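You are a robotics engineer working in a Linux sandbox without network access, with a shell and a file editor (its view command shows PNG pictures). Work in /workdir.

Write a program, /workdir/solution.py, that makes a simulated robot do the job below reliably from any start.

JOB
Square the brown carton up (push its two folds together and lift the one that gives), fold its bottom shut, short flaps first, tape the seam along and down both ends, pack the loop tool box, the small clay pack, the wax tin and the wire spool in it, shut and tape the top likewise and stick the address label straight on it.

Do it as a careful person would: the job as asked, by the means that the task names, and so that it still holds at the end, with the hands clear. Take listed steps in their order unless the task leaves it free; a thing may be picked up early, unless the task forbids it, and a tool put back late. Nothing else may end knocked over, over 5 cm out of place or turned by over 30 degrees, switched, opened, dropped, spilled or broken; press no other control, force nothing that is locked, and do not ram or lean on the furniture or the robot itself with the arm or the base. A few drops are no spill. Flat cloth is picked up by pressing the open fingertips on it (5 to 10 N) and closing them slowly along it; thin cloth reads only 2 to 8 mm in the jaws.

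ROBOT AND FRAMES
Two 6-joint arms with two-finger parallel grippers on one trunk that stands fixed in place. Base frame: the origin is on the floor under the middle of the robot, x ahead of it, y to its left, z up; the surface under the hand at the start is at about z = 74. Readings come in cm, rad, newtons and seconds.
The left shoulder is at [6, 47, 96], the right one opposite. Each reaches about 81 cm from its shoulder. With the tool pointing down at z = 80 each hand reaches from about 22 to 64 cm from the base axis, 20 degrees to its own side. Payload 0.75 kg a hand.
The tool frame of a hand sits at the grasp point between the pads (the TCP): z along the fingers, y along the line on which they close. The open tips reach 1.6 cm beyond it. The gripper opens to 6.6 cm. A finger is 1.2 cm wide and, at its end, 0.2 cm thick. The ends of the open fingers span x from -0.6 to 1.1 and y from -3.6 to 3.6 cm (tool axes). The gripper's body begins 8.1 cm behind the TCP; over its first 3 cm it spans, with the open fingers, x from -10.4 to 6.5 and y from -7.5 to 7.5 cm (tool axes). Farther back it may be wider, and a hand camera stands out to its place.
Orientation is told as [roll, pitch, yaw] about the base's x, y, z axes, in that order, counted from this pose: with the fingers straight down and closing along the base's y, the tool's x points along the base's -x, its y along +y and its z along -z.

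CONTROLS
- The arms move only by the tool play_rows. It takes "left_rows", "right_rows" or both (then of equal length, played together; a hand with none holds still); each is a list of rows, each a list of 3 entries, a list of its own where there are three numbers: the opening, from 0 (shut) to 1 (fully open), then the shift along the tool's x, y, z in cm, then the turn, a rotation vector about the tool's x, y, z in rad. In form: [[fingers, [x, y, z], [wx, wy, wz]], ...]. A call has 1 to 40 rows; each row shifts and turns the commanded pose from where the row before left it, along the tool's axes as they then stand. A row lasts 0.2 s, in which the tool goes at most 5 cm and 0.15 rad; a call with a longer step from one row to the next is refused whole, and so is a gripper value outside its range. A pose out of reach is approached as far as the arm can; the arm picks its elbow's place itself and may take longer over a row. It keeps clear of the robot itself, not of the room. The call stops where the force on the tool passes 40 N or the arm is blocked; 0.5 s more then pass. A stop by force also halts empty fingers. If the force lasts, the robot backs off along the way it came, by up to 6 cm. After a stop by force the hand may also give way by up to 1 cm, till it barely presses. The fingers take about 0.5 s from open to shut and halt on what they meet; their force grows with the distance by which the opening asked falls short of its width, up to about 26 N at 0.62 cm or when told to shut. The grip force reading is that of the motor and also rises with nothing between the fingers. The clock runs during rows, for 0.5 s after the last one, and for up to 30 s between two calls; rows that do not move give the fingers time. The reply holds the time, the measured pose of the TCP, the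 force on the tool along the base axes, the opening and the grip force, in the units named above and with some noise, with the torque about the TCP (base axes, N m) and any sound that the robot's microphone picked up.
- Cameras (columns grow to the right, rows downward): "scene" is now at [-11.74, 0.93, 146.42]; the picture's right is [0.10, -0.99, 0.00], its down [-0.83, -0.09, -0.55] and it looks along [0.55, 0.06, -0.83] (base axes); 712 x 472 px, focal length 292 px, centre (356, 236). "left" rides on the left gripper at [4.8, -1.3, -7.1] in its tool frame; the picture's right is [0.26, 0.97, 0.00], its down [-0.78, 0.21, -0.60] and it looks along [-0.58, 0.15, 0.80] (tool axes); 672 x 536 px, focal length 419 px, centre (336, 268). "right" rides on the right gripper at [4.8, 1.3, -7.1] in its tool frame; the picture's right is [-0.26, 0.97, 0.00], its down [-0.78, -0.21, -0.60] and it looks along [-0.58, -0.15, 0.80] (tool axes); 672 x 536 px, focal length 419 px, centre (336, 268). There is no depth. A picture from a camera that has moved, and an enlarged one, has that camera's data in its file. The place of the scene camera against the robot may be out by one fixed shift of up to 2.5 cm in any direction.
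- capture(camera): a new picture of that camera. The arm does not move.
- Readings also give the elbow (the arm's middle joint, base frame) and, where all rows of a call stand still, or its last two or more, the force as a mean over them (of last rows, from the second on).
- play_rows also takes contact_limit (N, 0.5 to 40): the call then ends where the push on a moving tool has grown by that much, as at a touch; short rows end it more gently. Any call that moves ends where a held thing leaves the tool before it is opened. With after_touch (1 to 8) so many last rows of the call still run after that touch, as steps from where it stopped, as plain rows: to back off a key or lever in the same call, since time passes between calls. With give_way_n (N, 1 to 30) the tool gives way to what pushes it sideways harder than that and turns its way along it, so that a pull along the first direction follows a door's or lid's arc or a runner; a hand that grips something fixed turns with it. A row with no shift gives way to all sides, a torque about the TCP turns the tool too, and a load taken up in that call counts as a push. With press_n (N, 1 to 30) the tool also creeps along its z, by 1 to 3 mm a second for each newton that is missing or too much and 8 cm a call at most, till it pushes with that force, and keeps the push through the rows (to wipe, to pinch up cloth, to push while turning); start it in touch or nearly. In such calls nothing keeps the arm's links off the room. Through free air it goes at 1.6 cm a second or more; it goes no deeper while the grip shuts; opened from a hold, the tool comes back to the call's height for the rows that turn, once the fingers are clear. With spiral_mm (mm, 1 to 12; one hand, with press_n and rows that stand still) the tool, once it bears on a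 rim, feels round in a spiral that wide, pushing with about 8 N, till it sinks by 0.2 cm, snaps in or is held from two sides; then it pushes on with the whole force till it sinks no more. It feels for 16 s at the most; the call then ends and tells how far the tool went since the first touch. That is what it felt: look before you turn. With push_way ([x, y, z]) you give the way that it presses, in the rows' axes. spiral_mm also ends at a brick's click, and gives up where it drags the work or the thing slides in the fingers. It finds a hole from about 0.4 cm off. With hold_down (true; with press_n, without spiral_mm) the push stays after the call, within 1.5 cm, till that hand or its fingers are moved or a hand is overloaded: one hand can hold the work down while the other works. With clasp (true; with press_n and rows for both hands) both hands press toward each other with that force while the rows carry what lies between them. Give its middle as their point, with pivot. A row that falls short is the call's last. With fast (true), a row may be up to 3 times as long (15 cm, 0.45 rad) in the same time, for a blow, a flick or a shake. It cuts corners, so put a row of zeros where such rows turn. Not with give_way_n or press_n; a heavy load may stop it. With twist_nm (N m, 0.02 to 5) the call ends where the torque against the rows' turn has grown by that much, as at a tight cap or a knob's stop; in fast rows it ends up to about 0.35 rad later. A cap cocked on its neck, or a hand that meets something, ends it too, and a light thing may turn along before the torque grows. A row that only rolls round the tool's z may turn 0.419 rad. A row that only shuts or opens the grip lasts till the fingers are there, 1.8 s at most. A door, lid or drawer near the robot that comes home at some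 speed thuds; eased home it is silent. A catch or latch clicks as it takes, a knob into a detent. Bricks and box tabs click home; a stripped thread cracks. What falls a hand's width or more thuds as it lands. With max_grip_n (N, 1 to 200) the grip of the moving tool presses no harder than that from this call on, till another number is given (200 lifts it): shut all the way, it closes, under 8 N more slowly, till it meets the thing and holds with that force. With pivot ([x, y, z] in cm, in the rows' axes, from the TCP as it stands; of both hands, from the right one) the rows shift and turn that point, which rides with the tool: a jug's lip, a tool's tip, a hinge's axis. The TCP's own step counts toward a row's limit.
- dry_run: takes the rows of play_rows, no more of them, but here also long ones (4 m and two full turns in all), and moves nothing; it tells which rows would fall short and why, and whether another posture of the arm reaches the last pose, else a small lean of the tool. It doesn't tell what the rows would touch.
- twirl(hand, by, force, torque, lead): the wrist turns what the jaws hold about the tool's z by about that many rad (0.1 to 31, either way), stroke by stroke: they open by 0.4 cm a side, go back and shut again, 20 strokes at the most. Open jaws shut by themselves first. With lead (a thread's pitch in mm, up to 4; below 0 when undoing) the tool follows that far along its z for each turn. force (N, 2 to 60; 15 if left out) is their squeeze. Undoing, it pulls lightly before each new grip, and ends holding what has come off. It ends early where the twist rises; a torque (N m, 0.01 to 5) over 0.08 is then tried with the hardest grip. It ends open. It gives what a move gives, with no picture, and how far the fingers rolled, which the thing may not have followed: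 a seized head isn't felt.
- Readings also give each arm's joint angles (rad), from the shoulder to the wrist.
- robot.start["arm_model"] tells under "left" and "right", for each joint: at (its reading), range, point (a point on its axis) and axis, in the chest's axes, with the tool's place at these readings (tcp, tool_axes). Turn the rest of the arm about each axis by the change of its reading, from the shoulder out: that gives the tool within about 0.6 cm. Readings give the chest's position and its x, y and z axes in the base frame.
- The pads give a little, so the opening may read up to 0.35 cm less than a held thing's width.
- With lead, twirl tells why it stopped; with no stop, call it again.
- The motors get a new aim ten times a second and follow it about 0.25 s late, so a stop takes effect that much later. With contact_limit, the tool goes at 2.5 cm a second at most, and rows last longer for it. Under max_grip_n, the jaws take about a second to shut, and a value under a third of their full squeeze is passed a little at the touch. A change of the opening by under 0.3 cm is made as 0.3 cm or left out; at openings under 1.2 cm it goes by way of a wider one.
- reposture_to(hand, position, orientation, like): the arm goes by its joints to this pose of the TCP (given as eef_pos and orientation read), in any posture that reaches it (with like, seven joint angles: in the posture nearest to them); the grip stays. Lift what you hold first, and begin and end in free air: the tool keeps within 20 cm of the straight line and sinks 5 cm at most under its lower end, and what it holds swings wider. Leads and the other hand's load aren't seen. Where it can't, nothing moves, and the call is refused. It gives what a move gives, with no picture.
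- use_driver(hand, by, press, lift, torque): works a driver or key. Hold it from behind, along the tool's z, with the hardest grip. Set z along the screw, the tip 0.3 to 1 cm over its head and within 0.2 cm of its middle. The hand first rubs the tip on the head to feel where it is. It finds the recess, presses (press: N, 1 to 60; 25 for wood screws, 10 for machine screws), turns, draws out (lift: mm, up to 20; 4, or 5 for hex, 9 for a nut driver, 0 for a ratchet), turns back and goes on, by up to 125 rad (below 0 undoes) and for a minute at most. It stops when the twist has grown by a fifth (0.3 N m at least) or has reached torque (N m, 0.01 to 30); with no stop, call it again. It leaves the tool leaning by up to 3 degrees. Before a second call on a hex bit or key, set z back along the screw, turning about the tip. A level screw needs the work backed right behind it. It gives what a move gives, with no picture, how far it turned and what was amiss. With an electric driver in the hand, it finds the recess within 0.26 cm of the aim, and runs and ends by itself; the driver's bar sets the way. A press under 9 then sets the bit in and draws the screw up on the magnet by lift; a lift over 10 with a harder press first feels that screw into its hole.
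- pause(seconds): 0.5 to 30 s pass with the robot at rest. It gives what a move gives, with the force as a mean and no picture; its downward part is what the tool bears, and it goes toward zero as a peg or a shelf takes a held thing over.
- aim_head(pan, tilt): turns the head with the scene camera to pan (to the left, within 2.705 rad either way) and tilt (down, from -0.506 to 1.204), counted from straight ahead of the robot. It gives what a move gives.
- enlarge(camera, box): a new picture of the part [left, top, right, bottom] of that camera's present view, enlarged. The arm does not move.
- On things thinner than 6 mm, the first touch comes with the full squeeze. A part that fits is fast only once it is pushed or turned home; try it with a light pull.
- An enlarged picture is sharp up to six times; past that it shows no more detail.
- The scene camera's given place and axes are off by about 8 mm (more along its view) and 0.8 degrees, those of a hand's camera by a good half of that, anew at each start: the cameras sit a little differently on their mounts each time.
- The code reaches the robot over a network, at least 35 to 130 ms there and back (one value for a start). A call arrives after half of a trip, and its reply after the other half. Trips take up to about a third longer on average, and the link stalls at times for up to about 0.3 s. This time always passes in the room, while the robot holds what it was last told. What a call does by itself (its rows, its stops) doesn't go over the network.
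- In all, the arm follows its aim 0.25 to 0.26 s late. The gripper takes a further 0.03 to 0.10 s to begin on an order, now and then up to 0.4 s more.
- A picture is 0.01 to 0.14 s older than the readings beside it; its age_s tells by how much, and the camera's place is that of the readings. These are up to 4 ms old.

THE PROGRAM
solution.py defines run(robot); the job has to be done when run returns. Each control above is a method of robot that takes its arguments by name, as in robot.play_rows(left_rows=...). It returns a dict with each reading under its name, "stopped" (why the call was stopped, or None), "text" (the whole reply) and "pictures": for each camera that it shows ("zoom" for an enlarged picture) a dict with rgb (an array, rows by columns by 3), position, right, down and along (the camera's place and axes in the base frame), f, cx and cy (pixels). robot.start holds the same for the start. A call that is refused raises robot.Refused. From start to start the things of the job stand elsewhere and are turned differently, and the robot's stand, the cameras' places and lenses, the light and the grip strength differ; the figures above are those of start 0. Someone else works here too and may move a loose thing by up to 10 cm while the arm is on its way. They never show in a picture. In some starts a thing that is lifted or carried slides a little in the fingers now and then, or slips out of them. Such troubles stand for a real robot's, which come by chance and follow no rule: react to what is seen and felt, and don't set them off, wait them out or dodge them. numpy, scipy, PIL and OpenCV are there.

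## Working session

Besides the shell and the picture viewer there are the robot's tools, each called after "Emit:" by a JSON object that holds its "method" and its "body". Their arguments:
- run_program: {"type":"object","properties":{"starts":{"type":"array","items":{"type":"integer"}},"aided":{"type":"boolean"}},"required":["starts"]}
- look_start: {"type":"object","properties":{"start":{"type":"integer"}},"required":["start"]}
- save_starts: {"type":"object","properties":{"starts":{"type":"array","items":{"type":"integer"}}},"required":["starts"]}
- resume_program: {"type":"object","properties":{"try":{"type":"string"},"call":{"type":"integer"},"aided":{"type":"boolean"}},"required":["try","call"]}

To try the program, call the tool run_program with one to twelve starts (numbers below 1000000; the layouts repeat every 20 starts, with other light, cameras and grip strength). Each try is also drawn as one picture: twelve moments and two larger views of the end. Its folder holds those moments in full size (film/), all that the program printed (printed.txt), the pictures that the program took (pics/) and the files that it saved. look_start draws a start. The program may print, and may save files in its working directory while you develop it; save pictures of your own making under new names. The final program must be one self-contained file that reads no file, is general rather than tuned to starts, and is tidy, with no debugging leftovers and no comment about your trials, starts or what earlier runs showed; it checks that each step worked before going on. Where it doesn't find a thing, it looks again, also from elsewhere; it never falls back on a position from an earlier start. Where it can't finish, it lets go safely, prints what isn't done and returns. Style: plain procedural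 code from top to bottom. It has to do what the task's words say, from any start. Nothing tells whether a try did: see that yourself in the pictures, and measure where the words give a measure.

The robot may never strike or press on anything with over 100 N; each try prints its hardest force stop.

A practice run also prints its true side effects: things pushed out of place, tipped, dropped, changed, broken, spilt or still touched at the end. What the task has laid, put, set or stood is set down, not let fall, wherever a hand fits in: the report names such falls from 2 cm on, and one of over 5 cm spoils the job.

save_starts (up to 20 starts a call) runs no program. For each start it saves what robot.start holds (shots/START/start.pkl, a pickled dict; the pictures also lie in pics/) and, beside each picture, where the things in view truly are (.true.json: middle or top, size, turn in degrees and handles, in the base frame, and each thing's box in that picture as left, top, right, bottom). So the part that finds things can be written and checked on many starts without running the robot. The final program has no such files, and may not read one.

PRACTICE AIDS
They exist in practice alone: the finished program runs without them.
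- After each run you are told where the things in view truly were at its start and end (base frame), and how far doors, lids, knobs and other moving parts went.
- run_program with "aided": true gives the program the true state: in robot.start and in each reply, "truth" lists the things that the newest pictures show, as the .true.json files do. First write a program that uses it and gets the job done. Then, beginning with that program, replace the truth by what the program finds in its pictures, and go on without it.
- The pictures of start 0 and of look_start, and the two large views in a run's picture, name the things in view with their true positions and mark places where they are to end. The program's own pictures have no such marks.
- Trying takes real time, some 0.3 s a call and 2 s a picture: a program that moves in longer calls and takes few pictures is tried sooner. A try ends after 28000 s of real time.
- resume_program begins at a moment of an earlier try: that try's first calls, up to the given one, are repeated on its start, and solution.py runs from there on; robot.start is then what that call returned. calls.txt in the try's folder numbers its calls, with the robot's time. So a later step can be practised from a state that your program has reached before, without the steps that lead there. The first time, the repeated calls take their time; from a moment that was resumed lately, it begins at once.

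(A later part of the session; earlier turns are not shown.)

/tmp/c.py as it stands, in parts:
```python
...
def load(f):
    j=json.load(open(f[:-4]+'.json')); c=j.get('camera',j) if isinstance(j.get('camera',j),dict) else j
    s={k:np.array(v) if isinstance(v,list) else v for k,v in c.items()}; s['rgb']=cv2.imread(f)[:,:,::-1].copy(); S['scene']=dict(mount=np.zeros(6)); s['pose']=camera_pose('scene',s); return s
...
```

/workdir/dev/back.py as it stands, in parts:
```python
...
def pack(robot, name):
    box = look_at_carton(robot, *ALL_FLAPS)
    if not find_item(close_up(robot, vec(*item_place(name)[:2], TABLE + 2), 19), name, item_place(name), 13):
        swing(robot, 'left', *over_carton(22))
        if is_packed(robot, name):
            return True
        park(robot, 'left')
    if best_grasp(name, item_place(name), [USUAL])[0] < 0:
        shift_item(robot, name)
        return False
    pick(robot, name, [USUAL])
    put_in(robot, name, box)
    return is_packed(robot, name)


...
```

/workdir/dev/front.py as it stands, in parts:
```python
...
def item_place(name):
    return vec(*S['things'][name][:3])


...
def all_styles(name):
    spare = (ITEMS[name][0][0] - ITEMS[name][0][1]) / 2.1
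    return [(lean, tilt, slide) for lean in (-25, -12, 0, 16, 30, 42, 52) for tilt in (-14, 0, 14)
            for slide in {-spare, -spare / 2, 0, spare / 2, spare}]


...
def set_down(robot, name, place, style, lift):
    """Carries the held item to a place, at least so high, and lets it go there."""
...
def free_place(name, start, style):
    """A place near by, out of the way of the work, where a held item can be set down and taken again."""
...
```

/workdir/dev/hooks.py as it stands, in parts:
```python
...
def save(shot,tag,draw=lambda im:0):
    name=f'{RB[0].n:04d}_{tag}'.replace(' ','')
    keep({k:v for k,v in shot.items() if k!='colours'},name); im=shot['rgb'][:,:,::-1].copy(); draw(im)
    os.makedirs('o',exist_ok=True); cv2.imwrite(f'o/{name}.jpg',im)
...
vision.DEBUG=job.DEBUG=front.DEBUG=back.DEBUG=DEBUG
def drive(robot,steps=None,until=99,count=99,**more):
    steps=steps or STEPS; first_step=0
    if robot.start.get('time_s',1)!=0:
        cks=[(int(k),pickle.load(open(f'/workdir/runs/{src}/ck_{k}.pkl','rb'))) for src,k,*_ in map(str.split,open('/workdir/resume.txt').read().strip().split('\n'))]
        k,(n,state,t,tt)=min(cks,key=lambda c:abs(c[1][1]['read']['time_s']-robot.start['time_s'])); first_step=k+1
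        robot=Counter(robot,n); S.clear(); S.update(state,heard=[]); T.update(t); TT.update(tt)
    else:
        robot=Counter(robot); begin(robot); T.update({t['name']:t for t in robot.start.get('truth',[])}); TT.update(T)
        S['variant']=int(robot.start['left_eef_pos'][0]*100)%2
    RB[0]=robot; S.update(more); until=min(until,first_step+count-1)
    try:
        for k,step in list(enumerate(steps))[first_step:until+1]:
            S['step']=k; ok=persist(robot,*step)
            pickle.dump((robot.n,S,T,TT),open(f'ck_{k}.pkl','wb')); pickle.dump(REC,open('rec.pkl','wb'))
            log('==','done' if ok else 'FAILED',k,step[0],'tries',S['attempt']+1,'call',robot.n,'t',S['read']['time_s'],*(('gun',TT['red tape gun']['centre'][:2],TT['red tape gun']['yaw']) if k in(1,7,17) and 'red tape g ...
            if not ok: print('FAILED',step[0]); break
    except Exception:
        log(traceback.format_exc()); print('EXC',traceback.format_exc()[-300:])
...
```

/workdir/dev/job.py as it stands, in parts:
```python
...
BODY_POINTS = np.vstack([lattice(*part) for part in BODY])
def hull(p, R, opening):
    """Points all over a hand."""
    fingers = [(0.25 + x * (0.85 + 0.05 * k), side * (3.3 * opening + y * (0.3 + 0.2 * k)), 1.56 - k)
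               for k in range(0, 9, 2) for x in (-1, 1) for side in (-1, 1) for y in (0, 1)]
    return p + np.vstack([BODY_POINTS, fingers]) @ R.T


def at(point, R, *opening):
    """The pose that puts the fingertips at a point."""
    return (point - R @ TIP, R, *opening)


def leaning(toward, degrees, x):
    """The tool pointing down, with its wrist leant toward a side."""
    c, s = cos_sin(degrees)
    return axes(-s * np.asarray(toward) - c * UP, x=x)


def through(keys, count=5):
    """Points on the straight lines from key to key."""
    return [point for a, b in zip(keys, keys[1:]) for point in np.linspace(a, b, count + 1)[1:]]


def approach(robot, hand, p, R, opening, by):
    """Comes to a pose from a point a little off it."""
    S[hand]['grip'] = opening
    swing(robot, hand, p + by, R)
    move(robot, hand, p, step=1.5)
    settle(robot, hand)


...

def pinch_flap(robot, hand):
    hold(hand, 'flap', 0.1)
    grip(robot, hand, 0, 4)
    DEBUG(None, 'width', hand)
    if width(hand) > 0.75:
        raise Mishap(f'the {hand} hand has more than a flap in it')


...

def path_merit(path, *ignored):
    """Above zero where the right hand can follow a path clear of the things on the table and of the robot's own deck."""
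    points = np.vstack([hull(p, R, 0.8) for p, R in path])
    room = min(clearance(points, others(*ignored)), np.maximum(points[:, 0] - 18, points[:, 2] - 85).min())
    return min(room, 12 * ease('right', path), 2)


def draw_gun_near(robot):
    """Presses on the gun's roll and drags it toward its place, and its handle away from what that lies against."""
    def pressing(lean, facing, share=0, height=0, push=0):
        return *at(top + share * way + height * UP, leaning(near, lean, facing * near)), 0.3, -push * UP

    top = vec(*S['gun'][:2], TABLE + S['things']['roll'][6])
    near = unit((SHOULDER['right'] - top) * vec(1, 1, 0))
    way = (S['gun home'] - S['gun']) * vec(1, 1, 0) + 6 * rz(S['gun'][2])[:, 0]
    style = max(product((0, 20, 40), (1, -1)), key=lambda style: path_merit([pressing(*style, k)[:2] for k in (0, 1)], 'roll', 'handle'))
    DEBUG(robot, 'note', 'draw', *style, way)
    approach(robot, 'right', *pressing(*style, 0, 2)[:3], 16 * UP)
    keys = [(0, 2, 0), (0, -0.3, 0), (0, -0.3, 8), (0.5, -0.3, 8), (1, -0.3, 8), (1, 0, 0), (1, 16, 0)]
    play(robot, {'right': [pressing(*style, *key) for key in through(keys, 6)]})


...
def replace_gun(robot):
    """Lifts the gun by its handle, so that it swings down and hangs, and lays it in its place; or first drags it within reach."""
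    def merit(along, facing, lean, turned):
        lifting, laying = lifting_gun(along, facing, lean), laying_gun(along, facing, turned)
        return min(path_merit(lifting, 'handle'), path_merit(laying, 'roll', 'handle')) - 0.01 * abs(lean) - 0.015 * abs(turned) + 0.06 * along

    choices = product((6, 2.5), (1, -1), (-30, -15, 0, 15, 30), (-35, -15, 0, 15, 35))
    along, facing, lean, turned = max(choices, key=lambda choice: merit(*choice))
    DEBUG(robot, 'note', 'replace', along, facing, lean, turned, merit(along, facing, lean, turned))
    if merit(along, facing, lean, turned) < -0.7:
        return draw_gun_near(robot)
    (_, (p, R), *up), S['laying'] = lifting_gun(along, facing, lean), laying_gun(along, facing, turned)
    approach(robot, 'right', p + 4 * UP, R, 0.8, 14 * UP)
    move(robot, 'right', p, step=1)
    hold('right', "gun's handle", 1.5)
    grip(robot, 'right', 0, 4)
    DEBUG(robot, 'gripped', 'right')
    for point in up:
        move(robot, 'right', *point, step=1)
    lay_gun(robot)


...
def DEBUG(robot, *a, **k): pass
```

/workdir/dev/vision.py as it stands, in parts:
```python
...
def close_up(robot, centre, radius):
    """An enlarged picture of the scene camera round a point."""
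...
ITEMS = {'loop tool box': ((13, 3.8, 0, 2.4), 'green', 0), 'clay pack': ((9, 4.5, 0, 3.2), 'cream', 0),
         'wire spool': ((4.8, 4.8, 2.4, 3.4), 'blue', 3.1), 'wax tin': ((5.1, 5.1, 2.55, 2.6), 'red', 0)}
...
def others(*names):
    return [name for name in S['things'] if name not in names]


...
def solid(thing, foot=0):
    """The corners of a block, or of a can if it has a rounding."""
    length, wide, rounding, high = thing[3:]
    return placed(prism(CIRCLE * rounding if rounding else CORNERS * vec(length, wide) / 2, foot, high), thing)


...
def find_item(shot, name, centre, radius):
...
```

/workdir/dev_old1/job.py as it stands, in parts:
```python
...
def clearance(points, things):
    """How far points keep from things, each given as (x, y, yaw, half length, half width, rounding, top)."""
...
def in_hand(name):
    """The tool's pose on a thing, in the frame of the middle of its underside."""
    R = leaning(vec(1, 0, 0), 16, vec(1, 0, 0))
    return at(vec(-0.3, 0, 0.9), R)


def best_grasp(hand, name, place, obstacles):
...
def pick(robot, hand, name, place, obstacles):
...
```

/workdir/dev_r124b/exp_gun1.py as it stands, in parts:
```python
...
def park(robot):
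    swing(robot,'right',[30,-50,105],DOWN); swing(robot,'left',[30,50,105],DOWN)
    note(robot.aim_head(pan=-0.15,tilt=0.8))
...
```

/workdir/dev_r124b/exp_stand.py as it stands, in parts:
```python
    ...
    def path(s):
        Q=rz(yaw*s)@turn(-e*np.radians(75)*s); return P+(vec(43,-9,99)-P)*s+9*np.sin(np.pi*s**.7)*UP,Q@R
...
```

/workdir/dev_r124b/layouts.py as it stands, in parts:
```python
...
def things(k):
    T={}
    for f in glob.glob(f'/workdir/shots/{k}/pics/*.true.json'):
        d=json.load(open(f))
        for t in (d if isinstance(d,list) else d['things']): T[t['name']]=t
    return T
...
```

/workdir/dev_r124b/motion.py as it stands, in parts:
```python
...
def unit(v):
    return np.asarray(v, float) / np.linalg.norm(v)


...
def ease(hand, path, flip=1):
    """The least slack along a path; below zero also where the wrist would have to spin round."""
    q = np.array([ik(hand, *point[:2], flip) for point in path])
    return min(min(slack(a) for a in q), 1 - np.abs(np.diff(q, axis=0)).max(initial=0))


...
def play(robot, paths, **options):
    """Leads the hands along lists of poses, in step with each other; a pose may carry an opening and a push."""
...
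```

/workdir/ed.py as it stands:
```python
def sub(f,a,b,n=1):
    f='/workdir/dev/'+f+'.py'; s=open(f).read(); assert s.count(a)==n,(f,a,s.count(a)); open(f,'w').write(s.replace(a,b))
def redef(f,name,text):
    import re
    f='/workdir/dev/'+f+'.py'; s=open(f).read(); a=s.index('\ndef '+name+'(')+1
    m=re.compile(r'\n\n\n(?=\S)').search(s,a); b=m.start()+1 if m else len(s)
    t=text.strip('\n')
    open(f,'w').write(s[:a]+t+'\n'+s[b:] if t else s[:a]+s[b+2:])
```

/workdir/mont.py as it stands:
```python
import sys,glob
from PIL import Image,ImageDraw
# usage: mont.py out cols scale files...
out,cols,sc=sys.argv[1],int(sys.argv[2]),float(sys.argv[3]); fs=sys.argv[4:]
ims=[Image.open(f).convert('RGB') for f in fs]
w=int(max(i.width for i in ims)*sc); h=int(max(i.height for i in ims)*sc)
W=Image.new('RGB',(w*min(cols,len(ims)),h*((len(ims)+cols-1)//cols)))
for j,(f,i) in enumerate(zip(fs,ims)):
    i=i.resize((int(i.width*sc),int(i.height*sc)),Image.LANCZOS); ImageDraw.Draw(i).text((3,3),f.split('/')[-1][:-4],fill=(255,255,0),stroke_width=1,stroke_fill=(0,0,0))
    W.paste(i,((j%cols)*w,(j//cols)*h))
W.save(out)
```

```bash
cd /workdir; sed -n 235,380p dev/front.py; grep -n "^ITEMS" -A4 dev/vision.py; sed -n '/^def others/,/^def /p;/^def clearance/,/^def /p;/^def solid(/,/^def /p' dev/vision.py; sed 's/  */ /g' runs/127_start11/log.txt | grep -v "carton" | cut -c1-130 | sed -n 8,24p
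```

```text
        return 3 * min(room, 2) - 0.25 * abs(flat[1] + 18) - 0.4 * (flat[0] - near) - 0.1 * abs(flat[2] + 82)

    near = max(37.5, S['edge'] + 9)
    S['goal'] = max(lattice((near, near + 4), (-23, -9), (-20, -14), spacing=1) * vec(1, 1, 5), key=merit)
    sheet = lattice((-18.7, 18.7), (-12.6, 12.6), (0, 0))
    S['room'] = np.vstack([squaring_room(S['goal']), placed(lattice((-11, 11), (-14, 19), (0, 0)), S['station'])]
                          + [placed(sheet, place) for place in np.linspace(S['flat'], S['goal'], 5)[1:]])
    DEBUG(None, 'goal', 'flat', S['flat'], S['goal'], merit(S['goal']))


def slide_flat(robot):
    """Drags the flat carton to its goal under the right hand's fingertips; it turns only while it slides."""
    def pressing(place, height, push):
        return *at(placed(vec(1, 0, height), place), rz(place[2] + 90) @ DOWN), 1, -push * UP

    for attempt in range(6):
        park(robot, *HANDS)
        note_flat(find_flat(robot, S['flat']))
        DEBUG(robot, 'goal', 'flat is', S['flat'])
        flat, goal = S['flat'], S['goal']
        if (np.abs(flat - goal) < vec(1, 1, 4) * (1 + attempt // 3)).all():
            return
        approach(robot, 'right', *pressing(flat, 3, 0)[:3], 12 * UP)
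        play(robot, {'right': [pressing(flat, *key) for key in through([(3, 0), (0.9, 0), (0.9, 12)])]})
        strokes = 1 + int(abs(goal[2] - flat[2]) / 20)
        play(robot, {'right': [pressing(flat + (goal - flat) * t - vec(3, 0, 0) * np.sin(np.pi * strokes * t) ** 2, 0.9, 12)
                               for t in np.linspace(0, 1, 10 + 10 * strokes)]})
        DEBUG(robot, 'dragged', 'right', quiet=True)
        play(robot, {'right': [pressing(goal, *key) for key in through([(0.9, 12), (0.9, 0), (12, 0)])]})
    raise Mishap('the flat carton could not be brought to a free place')


def push_open(robot, start, squeeze):
    """Pushes the folds together and lifts the right one, from an angle till the walls are past upright."""
    def both(keys, count):
        keys = through(keys, count)
        play(robot, {'left': [at_left_fold(flat, gap + (lean - 20) / 45, height + (lean - 20) / 70, lean, push)
                              for _, gap, _, height, lean, push in keys],
                     'right': [at_right_fold(flat, angle, gap, below, push) for angle, gap, below, _, _, push in keys]})

    flat, angle = S['flat'], max(35, start + 15)
    approach(robot, 'left', *at_left_fold(flat, 1.4, 1.2, 20)[:3], 13 * UP)
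    approach(robot, 'right', *at_right_fold(flat, start, 1.4, -1.2)[:3], 13 * UP)
    squeezed, lifted = (start + 2, 0, 0.6, -0.05, 20, squeeze), (angle, 0, 0.6, -0.05, 20, 10)
    both([(start, 1.4, -1.2, 1.2, 20, 0), (start, 1.4, 0.2, -0.05, 20, 0), (start, 0, 0.2, -0.05, 20, 0), squeezed], 5)
    DEBUG(robot, 'squeezed', *HANDS, quiet=True)
    both([squeezed, (start + 10, *squeezed[1:]), lifted], 8)
    DEBUG(robot, 'lifted', *HANDS, quiet=True)
    span = np.linalg.norm(at_right_fold(flat, angle, 0, 0.6)[0] - at_left_fold(flat, 0, 0, 4)[0])
    if np.linalg.norm(tip('right') - tip('left')) > span + 1.2:
        both([lifted, (start, 0, 0.2, -0.05, 20, 8), (start, 1.5, 0, 0, 20, 0), (start, 1.5, -14, 14, 20, 0)], 6)
        raise Mishap('the fold has not given')
    both([lifted, (angle + 20, 0, 1.3, -0.05, 38, 5), (angle + 40, 0, 1.5, -0.05, 38, 3), (100, 0, 1.5, -0.05, 38, 3)], 8)
    DEBUG(robot, 'upright', *HANDS, quiet=True)


def overbend(robot):
    """With the right fingers on the upper right fold, leans the walls far over to the left and eases them back."""
    e = rz(S['flat'][2])[:, 0]
    R = leaning(-e, 22, e)

    def on_fold(angle, gap, below):
        c, s = cos_sin(angle)
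        return placed(vec(3.5 + 15 * c + gap, 0, 15 * s + 0.6 - below), S['flat']) - R @ vec(-0.4, 0, 0.3), R, 0.75, np.zeros(3)

    play(robot, {'right': line(S['right']['aim'], on_fold(103, 0, 1)[:2], 0.5, 0.06)})
    S['left']['push'] = np.zeros(3)
    shift(robot, 'left', 7 * UP - 5 * e)
    shift(robot, 'left', 14 * UP - 8 * e)
    play(robot, {'right': [on_fold(*key) for key in through([(103, 0, 1), (135, 0, 0.6), (130, 0.3, 0), (100, 0.3, 0), (68, 0.3, 0)], 7)]})
    shift(robot, 'right', 3 * e + 12 * UP)


def work_creases(robot, start):
    """With the upper right fold between the open jaws, leans the walls over as far as they go, so that they come to rest square."""
    e, n = rz(S['flat'][2])[:, :2].T

    def astride(angle, beside, below):
        lean, gap = np.interp(angle, [100, 144], [36, 15]), 3.5
        (c, s), (_, top), (_, side) = cos_sin(angle), cos_sin(angle + lean), cos_sin(lean)
        point = vec(3.7 + 15 * c + beside, 0, 15 * s + 0.45 - below) - gap / 2 / s * vec(top + side * c, 0, side * s)
        return at(placed(point, S['flat']), leaning(e, lean, -n), gap / 6.6)

    approach(robot, 'right', *astride(start, 1.5, -1.2), 6 * UP)
    keys = [(start, 1.5, -1.2), (start + 5, 0, -0.7), (100, 0, -0.6), (120, 0, 0), (144, 0, 0.1)]
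    play(robot, {'right': [astride(*key) for key in through(keys, 8)]})
    DEBUG(robot, 'pressed', 'right')
    note(robot.pause(seconds=3))
    play(robot, {'right': [astride(*key) for key in through([keys[-1], (120, 0, -0.2), (90, 0.5, -0.7), (90, 3, -7)], 7)]})


def wall_angle(robot):
    """Looks at the lying carton; gives the angle to which its walls have risen."""
    def offset(skew):
        return 7.5 + HALF_WIDTH * cos_sin(skew)[1]

    park(robot, *HANDS)
    shot = close_up(robot, vec(*S['flat'][:2], TABLE + 6), 27)
    guesses = [vec(*beyond(S['flat'], -offset(skew)) + vec(0, 0, 90), skew, 0, 0, 0, 0) for skew in (-80, -55, -15)]
    S['carton'], edges, brown = max((fit_carton(shot, guess, 'lying', range(4)) for guess in guesses), key=lambda fit: fit[1] + fit[2])
    DEBUG(robot, 'carton', S['carton'], edges, brown, shot)
    note_flat(beyond(S['carton'][:3] - vec(0, 0, 90), offset(S['carton'][SKEW])))
    return 90 + S['carton'][SKEW]


def square_up(robot):
    """Opens the carton, or goes on bending its creases; done when it rests square."""
    angle = wall_angle(robot) if S['attempt'] else 0
    if angle < 10:
        slide_flat(robot)
        push_open(robot, 0, (20, 24, 17, 27)[S['attempt'] % 4])
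        overbend(robot)
    elif angle < 55:
        push_open(robot, angle, 5)
        overbend(robot)
    elif angle < 83:
        work_creases(robot, angle)
    return angle >= 83


def stand_up(robot):
    """Takes the lying carton by its upper near flap and stands it on its other end."""
    if S['attempt']:
        find_stance(robot, ('lying', 4, 0), ('on flaps', 3, 0))
    if S['stance'] == 'on flaps':
        return True
    look_at_carton(robot)
    e, n = rz(S['carton'][YAW] - 90)[:, :2].T
    hinge = carton_panels(S['carton'], 'lying')[3, 0] - WALL / 2 * n
    lean = turn(-np.radians(15) * e)
    start, R = hinge - 5.6 * lean @ n + 1.5 * e, lean @ axes(rz(10) @ n, x=e)
    place = S['station'] + vec(3, -2.5, 1.5)
    goal, yaw = placed(vec(7.5, -1.5, 25), place), place[YAW] - S['carton'][YAW]
    approach(robot, 'right', start - 7 * R[:, 2] - 1.6 * UP, R, 0.9, 9.6 * UP)
    move(robot, 'right', start, step=1)
    settle(robot, 'right')
    pinch_flap(robot, 'right')
    play(robot, {'right': [(start + (goal - start) * t + 9 * np.sin(np.pi * t ** 0.7) * UP, rz(yaw * t) @ turn(-np.radians(75) * t * e) @ R)
                           for t in np.linspace(0, 1, 25)[1:]]})
    shift(robot, 'right', -2.2 * UP, step=0.5)
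    let_go(robot, 'right')
    S['stance'], S['carton'] = 'on flaps', vec(*place, -5, 0, 0, 0, 0)
    look_at_carton(robot, NEAR, FAR)
    return True
311:ITEMS = {'loop tool box': ((13, 3.8, 0, 2.4), 'green', 0), 'clay pack': ((9, 4.5, 0, 3.2), 'cream', 0),
312-         'wire spool': ((4.8, 4.8, 2.4, 3.4), 'blue', 3.1), 'wax tin': ((5.1, 5.1, 2.55, 2.6), 'red', 0)}
313-TUB, FEEDER, LABEL = (11.8, 11.8, 5.9, 11.1), (12, 12, 0, 7.5), (11.4, 7.6, 0, 7.5)
314-CORNERS = np.array([(a, b) for a in (-1, 1) for b in (-1, 1)])
315-CIRCLE = np.array(cos_sin(np.arange(0, 360, 15))).T
def clearance(points, names):
    return min(np.maximum(beside(points, S['things'][name]), points[:, 2] - TABLE - S['things'][name][6]).min() for name in names)


def others(*names):
def others(*names):
    return [name for name in S['things'] if name not in names]


def prism(outline, low, high):
def solid(thing, foot=0):
    """The corners of a block, or of a can if it has a rounding."""
    length, wide, rounding, high = thing[3:]
    return placed(prism(CIRCLE * rounding if rounding else CORNERS * vec(length, wide) / 2, foot, high), thing)


def spot(shot, image, size, z, centre, radius, hollow=99):
[82] wire spool 0.91 0.99 [ 40.8 36.4 -80. ] ('err', array([-0.7, 0.5]), 20)
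[82] wax tin 0.77 0.52 [ 47.1 24.7 -80. ] ('err', array([-0.4, 0.5]), -23)
[82] goal flat [ 43.8 -14. -70.2] [ 39. -18. -80.] 5.8
== done 1 find the things tries 1 call 82 t 153.3 gun [53.4, -43.3] 5.0
[85] loop tool box 0.87 0.76 [60.6 6.6 21.5] ('err', array([-0.4, 0.4]), 0)
[85] clay pack 0.91 0.77 [ 38.8 14.8 -13. ] ('err', array([-0.5, 0.3]), 0)
[85] wire spool 0.90 0.99 [ 40.9 36.4 -80. ] ('err', array([-0.6, 0.5]), 20)
[85] wax tin 0.75 0.50 [ 47.1 24.7 -80. ] ('err', array([-0.4, 0.5]), -23)
[85] grasp clay pack [ 38.8 14.8 167. ] 1.8 [16 0 0]
[89] clay pack 0.88 0.74 [ 39. 14.8 -13.4] ('err', array([-0.3, 0.2]), 0)
[96] clay pack there 0.73 [ 39. 14.8 -13.4] ('err', array([-0.3, 0.2]), 0)
width 4.49
[100] goal clay pack [ 44. 16. 160.]
[112] loop tool box 0.87 0.76 [60.6 6.6 21.5] ('err', array([-0.4, 0.4]), 0)
[112] clay pack 0.88 0.75 [ 44.1 15.9 -20.8] ('err', array([-0.6, 0.3]), -1)
[112] wire spool 0.91 0.99 [ 40.9 36.4 -80. ] ('err', array([-0.6, 0.5]), 20)
[112] wax tin 0.75 0.49 [ 47.1 24.7 -80. ] ('err', array([-0.4, 0.5]), -23)
```

```bash
cd /workdir; sed 's/  */ /g' runs/127_start11/log.txt | grep -E "tool box|MISHAP|grasp" | cut -c1-150 | sed -n 4,16p; ls runs/127_start11/o | grep -E "mishap|there" | head -5; f=$(ls runs/127_start11/o/*mishap.jpg | sed -n 2p); g=$(ls runs/127_start11/o/*there.jpg | tail -1); python3 mont.py v/a.png 2 0.9 $f $g; cat resume.txt
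```

```text
[112] loop tool box 0.87 0.76 [60.6 6.6 21.5] ('err', array([-0.4, 0.4]), 0)
[112] grasp loop tool box [ 60.6 6.6 201.5] 1.6 [30. 14. 4.4]
[116] loop tool box 0.86 0.84 [60.6 6.5 20.8] ('err', array([-0.4, 0.3]), 0)
[123] loop tool box there -0.95 [60.6 6.5 20.8] ('err', array([-2.5, 7.5]), -7)
[123] MISHAP the loop tool box has been moved
[141] loop tool box 0.85 0.77 [62.8 -0.6 27. ] ('err', array([-0.3, 0.4]), -1)
[141] grasp loop tool box [62.8 -0.6 27. ] -5.3 [16 0 0]
[141] MISHAP the loop tool box lies where it cannot be gripped
[157] loop tool box 0.87 0.77 [62.8 -0.6 27. ] ('err', array([-0.3, 0.4]), -1)
[157] grasp loop tool box [62.8 -0.6 27. ] -5.3 [16 0 0]
[157] MISHAP the loop tool box lies where it cannot be gripped
[173] loop tool box 0.86 0.77 [62.8 -0.6 27. ] ('err', array([-0.3, 0.4]), -1)
[173] grasp loop tool box [62.8 -0.6 27. ] -5.3 [16 0 0]
0096_claypackthere.jpg
0123_looptoolboxthere.jpg
0124_mishap.jpg
0142_mishap.jpg
0158_mishap.jpg
113_start33 6
113_start38 6
113_start39 15
113_start37 15
```

View /workdir/v/a.png

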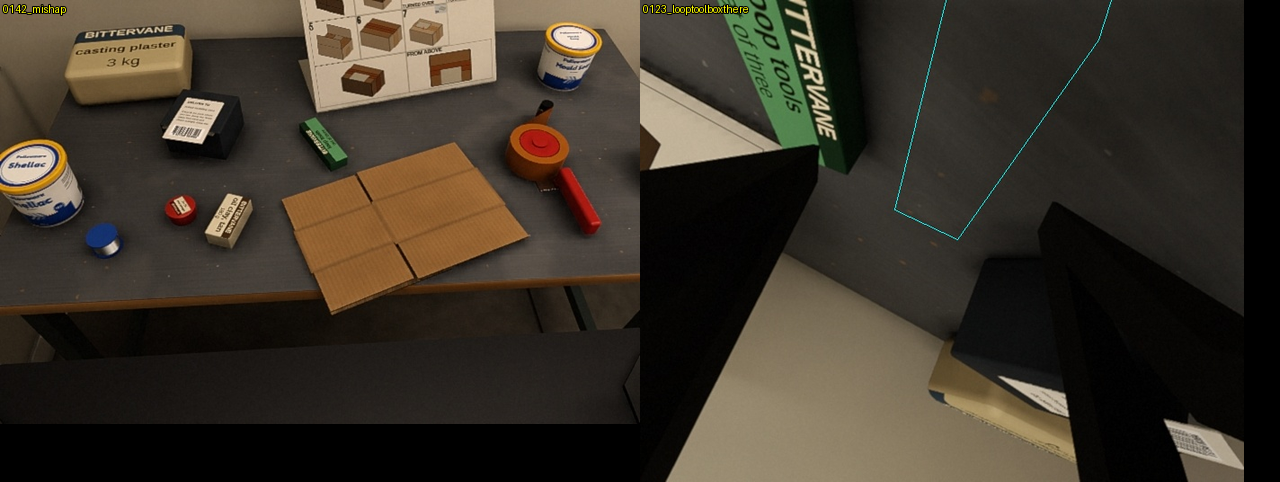

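```bash
cd /workdir; cat > /tmp/e.py <<'E'
import sys; sys.path.insert(0,'/workdir')
from ed import *
redef('job','path_merit','')
redef('job','draw_gun_near','')
sub('job','''def pinch_flap(robot, hand):''','''def path_merit(hand, path, *ignored):
    """Above zero where a hand can follow a path clear of the table, the things on it and the robot's own deck."""
    points = np.array([hull(p, R, 0.8) for p, R in path])
    height, points = points[:, :len(BODY_POINTS), 2].min() - TABLE, np.vstack(points)
    room = min(height, clearance(points, others(*ignored)), np.maximum(points[:, 0] - 18, points[:, 2] - 85).min())
    return min(room, 12 * ease(hand, path), 2)


def drag(robot, hand, name, way):
    """Presses on a thing that cannot be gripped where it lies, and draws it over the table."""
    def pressing(lean, facing, share=0, height=0, push=0):
        return *at(top + share * way + height * UP, leaning(near, lean, facing * near)), 0.25, -push * UP

    top = vec(*S['things'][name][:2], TABLE + S['things'][name][6])
    near = unit((SHOULDER[hand] - top) * vec(1, 1, 0))
    lean, facing = max(product(range(0, 70, 10), (1, -1)), key=lambda style: path_merit(
        hand, [pressing(*style, *key)[:2] for key in ((0, 10), (0, 0), (1, 0))], name, 'handle') - 0.01 * style[0])
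    DEBUG(robot, 'note', 'draw', lean, facing, way)
    approach(robot, hand, *pressing(lean, facing, 0, 2)[:3], 12 * UP + lean / 10 * near)
    keys = [(0, 2, 0), (0, -0.2, 0), (0, -0.2, 6), (0.5, -0.2, 6), (1, -0.2, 6), (1, 0, 0), (1, 14, 0)]
    play(robot, {hand: [pressing(lean, facing, *key) for key in through(keys, 6)]})


def pinch_flap(robot, hand):''')
sub('job',"        return min(path_merit(lifting, 'handle'), path_merit(laying, 'roll', 'handle')) - 0.01 * abs(lean) - 0.015 * abs(turned) + 0.06 * along\n",
"        worst = min(path_merit('right', lifting, 'handle'), path_merit('right', laying, 'roll', 'handle'))\n        return worst - 0.01 * abs(lean) - 0.015 * abs(turned) + 0.06 * along\n")
sub('job',"        return draw_gun_near(robot)\n","        return drag(robot, 'right', 'roll', (S['gun home'] - S['gun']) * vec(1, 1, 0) + 6 * rz(S['gun'][2])[:, 0])\n")
redef('front','shift_item','''def drag_item(robot, name):
    """Draws an item a little way toward the left hand's easy reach, clear of the other things."""
    def merit(way):
        room = min(clearance(solid((*place + share * way, *ITEMS[name][0])), others(name)) for share in (0.5, 1))
        return min(room, 3) - 0.3 * np.linalg.norm((place + way)[:2] - (40, 24))

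    place = item_place(name)
    drag(robot, 'left', name, max((8 * rz(angle)[:, 0] for angle in range(0, 360, 15)), key=merit))


def shift_item(robot, name):
    if best_grasp(name, item_place(name), all_styles(name))[0] < 0:
        return drag_item(robot, name)
    pick(robot, name, all_styles(name))
    start, style = S['grasp']
    goal = free_place(name, start, style)
    DEBUG(robot, 'goal', name, goal)
    room = min(clearance(np.vstack([solid((*place, *ITEMS[name][0])), hull(*in_hand(place, *style), 1)]) + 5 * UP, others(name))
               for place in np.linspace(start, goal, 12))
    set_down(robot, name, goal, style, 5 if room > 0.8 else 13)
''')
sub('hooks',"def drive(robot,steps=None,until=99,count=99,**more):","def drive(robot,steps=None,until=99,count=99,again=False,**more):")
sub('hooks',"first_step=k+1\n","first_step=k+1-again\n")
E
python3 /tmp/e.py; echo "127_start11 2" > resume.txt; cat > solution.py <<'E'
import sys; sys.path.insert(0,'/workdir/dev')
from hooks import *
def run(robot): drive(robot,count=1,again=True)
E
python3 - <<'E'
import sys,pickle; sys.path.insert(0,'/workdir/dev')
from back import *
import job
n,state,t,tt=pickle.load(open('/workdir/runs/127_start11/ck_2.pkl','rb')); S.update(state); print(n)
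def D(r,*a): print(a); raise SystemExit
job.DEBUG=D
shift_item(None,'loop tool box')
E
```

```text
298
('note', 'draw', 50, 1, array([-2.07055236,  7.72740661,  0.        ]))
```

Emit:
{"method": "resume_program", "body": {"try": "127_start11", "call": 298, "aided": true}}

```text
start 11: the program ran to its end; ended at 621 s after 106 calls; force stops 0; side effects: none; picture: runs/128_start11/film.png
truly, at the start (base frame, cm): brown carton middle [41.9, -7.3, 74.2], turned -70.0 degrees; loop tool box middle [61.0, 6.2, 75.2], turned 21.0 degrees; brown carton inside top [37.9, -8.8, 81.8], turned -70.0 degrees; small clay pack middle [39.3, 14.5, 75.6], turned 167.0 degrees; wax tin middle [47.5, 24.2, 75.3], turned 33.0 degrees; wire spool middle [41.5, 35.9, 75.7], turned -100.0 degrees; address label middle [64.5, 23.0, 81.5], turned -105.0 degrees; brown carton left bottom flap middle [32.9, -6.8, 74.8], turned to 0.0 degrees (shut 90.0, open 0.0); brown carton front bottom flap middle [33.7, -10.2, 74.2], turned to 0.0 degrees (shut 90.0, open 0.0); brown carton left wall middle [40.7, -4.0, 74.8], turned to 2.0 degrees (shut 90.0, open 0.0); lid middle [51.0, 47.5, 84.6], turned -90.0 degrees; brown carton back bottom flap middle [38.7, -24.4, 75.1], turned to 0.0 degrees (shut 90.0, open 0.0); brown carton back wall middle [46.9, -21.5, 75.1], turned to 178.0 degrees (shut 90.0, open 0.0); brown carton left top flap middle [48.4, -1.3, 74.8], turned to 0.0 degrees (shut 90.0, open 0.0); brown carton front top flap middle [50.0, -4.4, 74.2], turned to 0.0 degrees (shut 90.0, open 0.0); shellac tub middle [51.0, 47.5, 79.4], turned -90.0 degrees
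truly, at the end (base frame, cm): brown carton middle [41.9, -7.3, 74.2], turned -70.0 degrees; loop tool box middle [63.2, -1.1, 75.2], turned 28.0 degrees; brown carton inside top [37.9, -8.8, 81.8], turned -70.0 degrees; small clay pack middle [44.7, 15.6, 75.6], turned 160.0 degrees; wax tin middle [47.5, 24.2, 75.3], turned 33.0 degrees; wire spool middle [41.5, 35.9, 75.7], turned -100.0 degrees; address label middle [64.5, 23.0, 81.5], turned -105.0 degrees; label feeder middle [67.0, 22.4, 77.7], turned -105.0 degrees; brown carton left top flap middle [48.4, -1.3, 74.8], turned to 0.0 degrees (shut 90.0, open 0.0); brown carton front top flap middle [50.0, -4.4, 74.2], turned to 0.0 degrees (shut 90.0, open 0.0); brown carton left wall middle [40.7, -4.0, 74.8], turned to 2.0 degrees (shut 90.0, open 0.0); brown carton back top flap middle [55.0, -18.6, 75.1], turned to 0.0 degrees (shut 90.0, open 0.0); brown carton left bottom flap middle [32.9, -6.8, 74.8], turned to 0.0 degrees (shut 90.0, open 0.0); brown carton back wall middle [46.9, -21.5, 75.1], turned to 178.0 degrees (shut 90.0, open 0.0); brown carton front bottom flap middle [33.7, -10.2, 74.2], turned to 0.0 degrees (shut 90.0, open 0.0); lid middle [51.0, -67.0, 84.6], turned -90.0 degrees
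truly, parts that move: brown carton left bottom flap turns from 90 (shut) to 0 (open) degrees: 0 at the start, 0 to 0 on the way, 0 at the end; brown carton front bottom flap turns from 90 (shut) to 0 (open) degrees: 0 at the start, 0 to 0 on the way, 0 at the end; brown carton left wall turns from 90 (shut) to 0 (open) degrees: 2 at the start, 2 to 2 on the way, 2 at the end; brown carton back bottom flap turns from 90 (shut) to 0 (open) degrees: 0 at the start, 0 to 0 on the way, 0 at the end; brown carton back wall turns from 90 (shut) to 0 (open) degrees: 178 at the start, 178 to 178 on the way, 178 at the end; brown carton left top flap turns from 90 (shut) to 0 (open) degrees: 0 at the start, 0 to 0 on the way, 0 at the end; brown carton front top flap turns from 90 (shut) to 0 (open) degrees: 0 at the start, 0 to 0 on the way, 0 at the end; brown carton back top flap turns from 90 (shut) to 0 (open) degrees: 0 at the start, 0 to 0 on the way, 0 at the end
FAILED make room
```

```bash
cd /workdir; python3 - <<'E'
import pickle,numpy as np
np.set_printoptions(precision=1,suppress=True)
R=pickle.load(open('runs/128_start11/rec.pkl','rb'))
for n,st,l,r in R[:10]: print(n,*l)
E
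sed 's/  */ /g' runs/128_start11/log.txt | grep -E "tool box|MISHAP|note|TEXT" | head -5; ls runs/128_start11/film | head -20
```

```text
299 [ 24.9  55.1 108.5] [ 24.7  55.  108.4] [ 0.4  0.4 -2.7] 6.58
300 [ 24.9  55.1 108.5] [ 24.7  55.  108.4] [ 0.5 -0.3 -2.5] 6.58
302 [58.9  2.4 90.5] [59.   2.6 90.4] [-4.7  4.   0.8] 1.63
303 [62.7 -1.  78.6] [62.8 -0.6 78.4] [-7.8  7.1  2.1] 1.63
304 [62.7 -0.2 77.6] [62.8 -0.6 78.4] [ 9.8 -7.9 -4. ] 1.63
305 [62.9 -0.7 78.8] [62.8 -0.6 78.4] [ 0.6 -0.9 -3. ] 1.63
306 [62.7 -0.9 78.7] [62.8 -0.6 78.4] [-3.9  3.8  2.2] 1.63
307 [60.9  7.3 90.2] [60.7  7.1 90.4] [ 0.   0.3 -3.2] 1.63
308 [ 24.8  55.1 108.2] [ 24.7  55.  108.4] [3.4 2.  2. ] 1.63
309 [ 24.6  55.  108.2] [ 24.7  55.  108.4] [3.2 1.1 1.3] 1.63
[301] loop tool box 0.87 0.76 [62.8 -0.6 27. ] ('err', array([-0.3, 0.4]), -1)
[301] note draw 50 1 [-2.1 7.7 0. ]
[310] loop tool box 0.87 0.75 [62.8 -0.6 27. ] ('err', array([-0.3, 0.4]), -1)
[310] note draw 50 1 [-2.1 7.7 0. ]
[317] loop tool box 0.87 0.76 [62.8 -0.6 27. ] ('err', array([-0.3, 0.4]), 0)
00_0s.png
01_26s.png
02_58s.png
03_88s.png
04_114s.png
05_155s.png
06_205s.png
07_253s.png
08_313s.png
09_392s.png
10_518s.png
11_621s.png
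```

```bash
cd /workdir; cat > solution.py <<'E'
import sys; sys.path.insert(0,'/workdir/dev')
from hooks import *
def trial(robot):
    name='loop tool box'
    def see():
        park(robot,*HANDS); find_item(close_up(robot,vec(55,5,TABLE),20),name,item_place(name),14)
    for lean,facing,opening,push,way,spin in ((50,1,.25,6,(-2,7.7),0),(50,1,0,12,(-2,7.7),0),(45,1,.12,10,(-5,5),0),(50,1,0,8,(-2,7.7),90)):
        see(); way=vec(*way,0)
        top=vec(*S['things'][name][:2],TABLE+2.4); near=unit((SHOULDER['left']-top)*vec(1,1,0))
        def pressing(share=0,height=0,p=0):
            return *at(top+share*way+height*UP,leaning(near,lean,facing*near)@rz(spin)),opening,-p*UP
        approach(robot,'left',*pressing(0,2)[:3],12*UP+5*near)
        keys=[(0,2,0),(0,-.2,0),(0,-.2,push),(.5,-.2,push),(1,-.2,push),(1,0,0),(1,14,0)]
        for k in range(6):
            play(robot,{'left':[pressing(*key) for key in through(keys[k:k+2],6)]}); st(f'k{k}','left')
            if k==2: save(close_up(robot,top,10),'film')
    see(); return True
def run(robot): drive(robot,[0,0,('t',trial,1)],count=1,again=True)
E
```

```text
(no output)
```

Emit:
{"method": "resume_program", "body": {"try": "127_start11", "call": 298, "aided": true}}

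```text
start 11: the program ran to its end; ended at 451 s after 61 calls; force stops 0; side effects: none; picture: runs/129_start11/film.png
truly, at the start (base frame, cm): brown carton middle [41.9, -7.3, 74.2], turned -70.0 degrees; loop tool box middle [61.0, 6.2, 75.2], turned 21.0 degrees; brown carton inside top [37.9, -8.8, 81.8], turned -70.0 degrees; small clay pack middle [39.3, 14.5, 75.6], turned 167.0 degrees; wax tin middle [47.5, 24.2, 75.3], turned 33.0 degrees; wire spool middle [41.5, 35.9, 75.7], turned -100.0 degrees; address label middle [64.5, 23.0, 81.5], turned -105.0 degrees; brown carton left bottom flap middle [32.9, -6.8, 74.8], turned to 0.0 degrees (shut 90.0, open 0.0); brown carton front bottom flap middle [33.7, -10.2, 74.2], turned to 0.0 degrees (shut 90.0, open 0.0); brown carton left wall middle [40.7, -4.0, 74.8], turned to 2.0 degrees (shut 90.0, open 0.0); lid middle [51.0, 47.5, 84.6], turned -90.0 degrees; brown carton back bottom flap middle [38.7, -24.4, 75.1], turned to 0.0 degrees (shut 90.0, open 0.0); brown carton back wall middle [46.9, -21.5, 75.1], turned to 178.0 degrees (shut 90.0, open 0.0); brown carton left top flap middle [48.4, -1.3, 74.8], turned to 0.0 degrees (shut 90.0, open 0.0); brown carton front top flap middle [50.0, -4.4, 74.2], turned to 0.0 degrees (shut 90.0, open 0.0); shellac tub middle [51.0, 47.5, 79.4], turned -90.0 degrees
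truly, at the end (base frame, cm): brown carton middle [41.9, -7.3, 74.2], turned -70.0 degrees; loop tool box middle [61.8, 2.6, 75.2], turned 27.0 degrees; brown carton inside top [37.9, -8.8, 81.8], turned -70.0 degrees; small clay pack middle [44.6, 15.6, 75.6], turned 161.0 degrees; wax tin middle [47.5, 24.2, 75.3], turned 33.0 degrees; wire spool middle [41.5, 35.9, 75.7], turned -100.0 degrees; address label middle [64.5, 23.0, 81.5], turned -105.0 degrees; lid middle [51.0, 47.5, 84.6], turned -90.0 degrees; lid middle [51.0, -67.0, 84.6], turned -90.0 degrees; shellac tub middle [51.0, 47.5, 79.4], turned -90.0 degrees; clay slip tub middle [51.0, -67.0, 79.4], turned -90.0 degrees
truly, parts that move: brown carton left bottom flap turns from 90 (shut) to 0 (open) degrees: 0 at the start, 0 to 0 on the way, 0 at the end; brown carton front bottom flap turns from 90 (shut) to 0 (open) degrees: 0 at the start, 0 to 0 on the way, 0 at the end; brown carton left wall turns from 90 (shut) to 0 (open) degrees: 2 at the start, 2 to 2 on the way, 2 at the end; brown carton back bottom flap turns from 90 (shut) to 0 (open) degrees: 0 at the start, 0 to 0 on the way, 0 at the end; brown carton back wall turns from 90 (shut) to 0 (open) degrees: 178 at the start, 178 to 178 on the way, 178 at the end; brown carton left top flap turns from 90 (shut) to 0 (open) degrees: 0 at the start, 0 to 0 on the way, 0 at the end; brown carton front top flap turns from 90 (shut) to 0 (open) degrees: 0 at the start, 0 to 0 on the way, 0 at the end; brown carton back top flap turns from 90 (shut) to 0 (open) degrees: 0 at the start, 0 to 0 on the way, 0 at the end
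```

```bash
cd /workdir; sed 's/  */ /g' runs/129_start11/log.txt | grep -E "tool box|MISHAP|^k[123]|TEXT" | sed 's/ er .* F/ F/; s/ q .*//' | cut -c1-100; python3 mont.py v/a.png 4 0.55 runs/129_start11/o/*film.jpg
```

```text
[301] loop tool box 0.89 0.81 [62.6 -0.6 27.4] ('err', array([-0.5, 0.4]), -1)
k1 l tip [62.8 -1. 76.5] e [ 0.1 -0.3 0.3] F [ 6. -5. 10.] w 1.63
k2 l tip [61.3 3.8 74.3] e [-0.3 0.5 -1.8] F [ 8. -3. -5.] w 1.63
k3 l tip [60.2 7.4 74.5] e [-0.4 0.3 -1.7] F [ 4. -2. -6.] w 1.63
[316] loop tool box 0.88 0.81 [62.6 -0.6 27.4] ('err', array([-0.5, 0.4]), -1)
k1 l tip [62.6 -0.8 76.4] e [-0. -0.2 0.2] F [ 6. -4. 14.] w 0.0
k2 l tip [60.7 3.3 74.2] e [-0.9 0.1 -1.9] F [ 7. -7. -2.] w 0.0
k3 l tip [59.8 7.1 74.3] e [-0.8 -0. -1.8] F [ 3. -3. -4.] w 0.0
[330] loop tool box 0.88 0.82 [62.6 -0.6 27.4] ('err', array([-0.5, 0.4]), -1)
 [335] TEXT ['left hand out of reach, approached as far as the arm can: row 4 (row 4: joint 2 at its
k1 l tip [62.6 -0.9 76.6] e [-0. -0.2 0.3] F [2. 0. 6.] w 0.81
k2 l tip [59.6 2.2 74.2] e [-0.4 0.3 -1.9] F [10. -6. -2.] w 0.81
k3 l tip [57. 4.8 74.3] e [-0.6 0.4 -1.9] F [ 7. -6. -2.] w 0.78
[344] loop tool box 0.88 0.82 [62.6 -0.6 27.4] ('err', array([-0.5, 0.4]), -1)
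k1 l tip [62.7 -0.6 76.1] e [ 0.1 0. -0.1] F [ 6. -4. 9.] w 0.0
k2 l tip [61.4 2.9 76.2] e [-0.3 -0.3 0. ] F [ 6. -4. 0.] w 0.0
k3 l tip [60.3 7.6 74.5] e [-0.3 0.5 -1.6] F [ 4. -1. -5.] w 0.0
[359] loop tool box 0.88 0.81 [61.3 3. 27. ] ('err', array([-0.5, 0.4]), 0)
```

View /workdir/v/a.png

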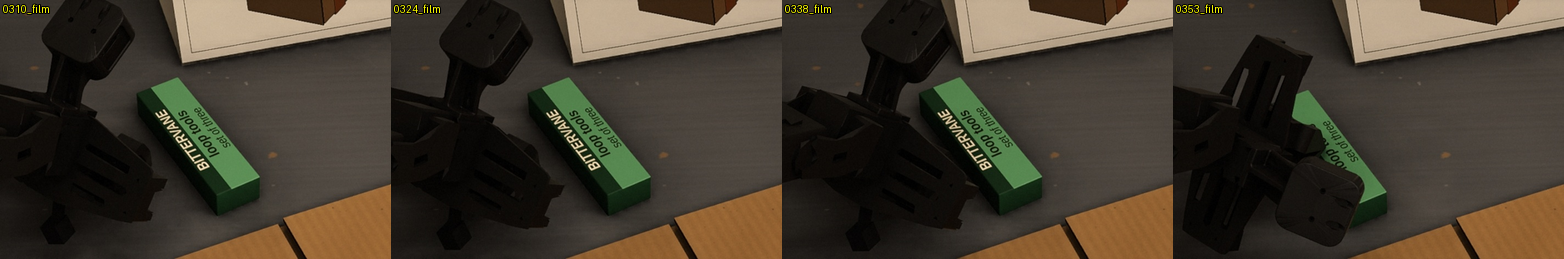

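```bash
cd /workdir; cat > /tmp/e.py <<'E'
import sys; sys.path.insert(0,'/workdir')
from ed import *
sub('job',"leaning(near, lean, facing * near)), 0.25, -push * UP","leaning(near, lean, facing * np.cross(near, UP))), 0, -push * UP")
sub('job',"""    top = vec(*S['things'][name][:2], TABLE + S['things'][name][6])
    near =""","""    top = vec(*S['things'][name][:2], TABLE + S['things'][name][6]) - 0.6 * unit(way)
    near =""")
sub('job',"(0, -0.2, 6), (0.5, -0.2, 6), (1, -0.2, 6)","(0, -0.2, 7), (0.5, -0.2, 7), (1, -0.2, 7)")
E
python3 /tmp/e.py; cat > solution.py <<'E'
import sys; sys.path.insert(0,'/workdir/dev')
from hooks import *
def run(robot): drive(robot,count=1,again=True)
E
```

```text
(no output)
```

Emit:
{"method": "resume_program", "body": {"try": "127_start11", "call": 298, "aided": true}}

```text
start 11: the program ran to its end; ended at 412 s after 39 calls; force stops 0; side effects: none; picture: runs/130_start11/film.png
truly, at the start (base frame, cm): brown carton middle [41.9, -7.3, 74.2], turned -70.0 degrees; loop tool box middle [61.0, 6.2, 75.2], turned 21.0 degrees; brown carton inside top [37.9, -8.8, 81.8], turned -70.0 degrees; small clay pack middle [39.3, 14.5, 75.6], turned 167.0 degrees; wax tin middle [47.5, 24.2, 75.3], turned 33.0 degrees; wire spool middle [41.5, 35.9, 75.7], turned -100.0 degrees; address label middle [64.5, 23.0, 81.5], turned -105.0 degrees; brown carton left bottom flap middle [32.9, -6.8, 74.8], turned to 0.0 degrees (shut 90.0, open 0.0); brown carton front bottom flap middle [33.7, -10.2, 74.2], turned to 0.0 degrees (shut 90.0, open 0.0); brown carton left wall middle [40.7, -4.0, 74.8], turned to 2.0 degrees (shut 90.0, open 0.0); lid middle [51.0, 47.5, 84.6], turned -90.0 degrees; brown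 carton back bottom flap middle [38.7, -24.4, 75.1], turned to 0.0 degrees (shut 90.0, open 0.0); brown carton back wall middle [46.9, -21.5, 75.1], turned to 178.0 degrees (shut 90.0, open 0.0); brown carton left top flap middle [48.4, -1.3, 74.8], turned to 0.0 degrees (shut 90.0, open 0.0); brown carton front top flap middle [50.0, -4.4, 74.2], turned to 0.0 degrees (shut 90.0, open 0.0); shellac tub middle [51.0, 47.5, 79.4], turned -90.0 degrees
truly, at the end (base frame, cm): brown carton middle [41.9, -7.3, 74.2], turned -70.0 degrees; loop tool box middle [58.8, 11.1, 75.2], turned -25.0 degrees; brown carton inside top [37.9, -8.8, 81.8], turned -70.0 degrees; small clay pack middle [44.7, 15.6, 75.6], turned 160.0 degrees; wax tin middle [47.5, 24.2, 75.3], turned 33.0 degrees; wire spool middle [41.5, 35.9, 75.7], turned -100.0 degrees; address label middle [64.5, 23.0, 81.5], turned -105.0 degrees; lid middle [51.0, 47.5, 84.6], turned -90.0 degrees; lid middle [51.0, -67.0, 84.6], turned -90.0 degrees; shellac tub middle [51.0, 47.5, 79.4], turned -90.0 degrees; clay slip tub middle [51.0, -67.0, 79.4], turned -90.0 degrees
truly, parts that move: brown carton left bottom flap turns from 90 (shut) to 0 (open) degrees: 0 at the start, 0 to 0 on the way, 0 at the end; brown carton front bottom flap turns from 90 (shut) to 0 (open) degrees: 0 at the start, 0 to 0 on the way, 0 at the end; brown carton left wall turns from 90 (shut) to 0 (open) degrees: 2 at the start, 2 to 2 on the way, 2 at the end; brown carton back bottom flap turns from 90 (shut) to 0 (open) degrees: 0 at the start, 0 to 0 on the way, 0 at the end; brown carton back wall turns from 90 (shut) to 0 (open) degrees: 178 at the start, 178 to 178 on the way, 178 at the end; brown carton left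 top flap turns from 90 (shut) to 0 (open) degrees: 0 at the start, 0 to 0 on the way, 0 at the end; brown carton front top flap turns from 90 (shut) to 0 (open) degrees: 0 at the start, 0 to 0 on the way, 0 at the end; brown carton back top flap turns from 90 (shut) to 0 (open) degrees: 0 at the start, 0 to 0 on the way, 0 at the end
```

```bash
cd /workdir; sed 's/  */ /g' runs/130_start11/log.txt | grep -E "tool box|MISHAP|note|TEXT|==" | sed "s/('err.*//" | cut -c1-100
```

```text
[301] loop tool box 0.87 0.76 [62.8 -0.6 27. ] 
[301] note draw 50 1 [-2.1 7.7 0. ]
[310] loop tool box 0.86 0.76 [60.6 7.2 27. ] 
[310] grasp loop tool box [ 60.6 7.2 207. ] 1.1 [30. 14. 4.4]
[314] loop tool box 0.83 0.83 [60.6 7.2 27. ] 
[321] loop tool box there 0.80 [60.6 7.2 27. ] 
[325] goal loop tool box [ 58. 12. 160.]
[337] loop tool box 0.93 0.77 [ 58.2 11.4 -24.5] 
== done 2 make room tries 3 call 337 t 412.1
```

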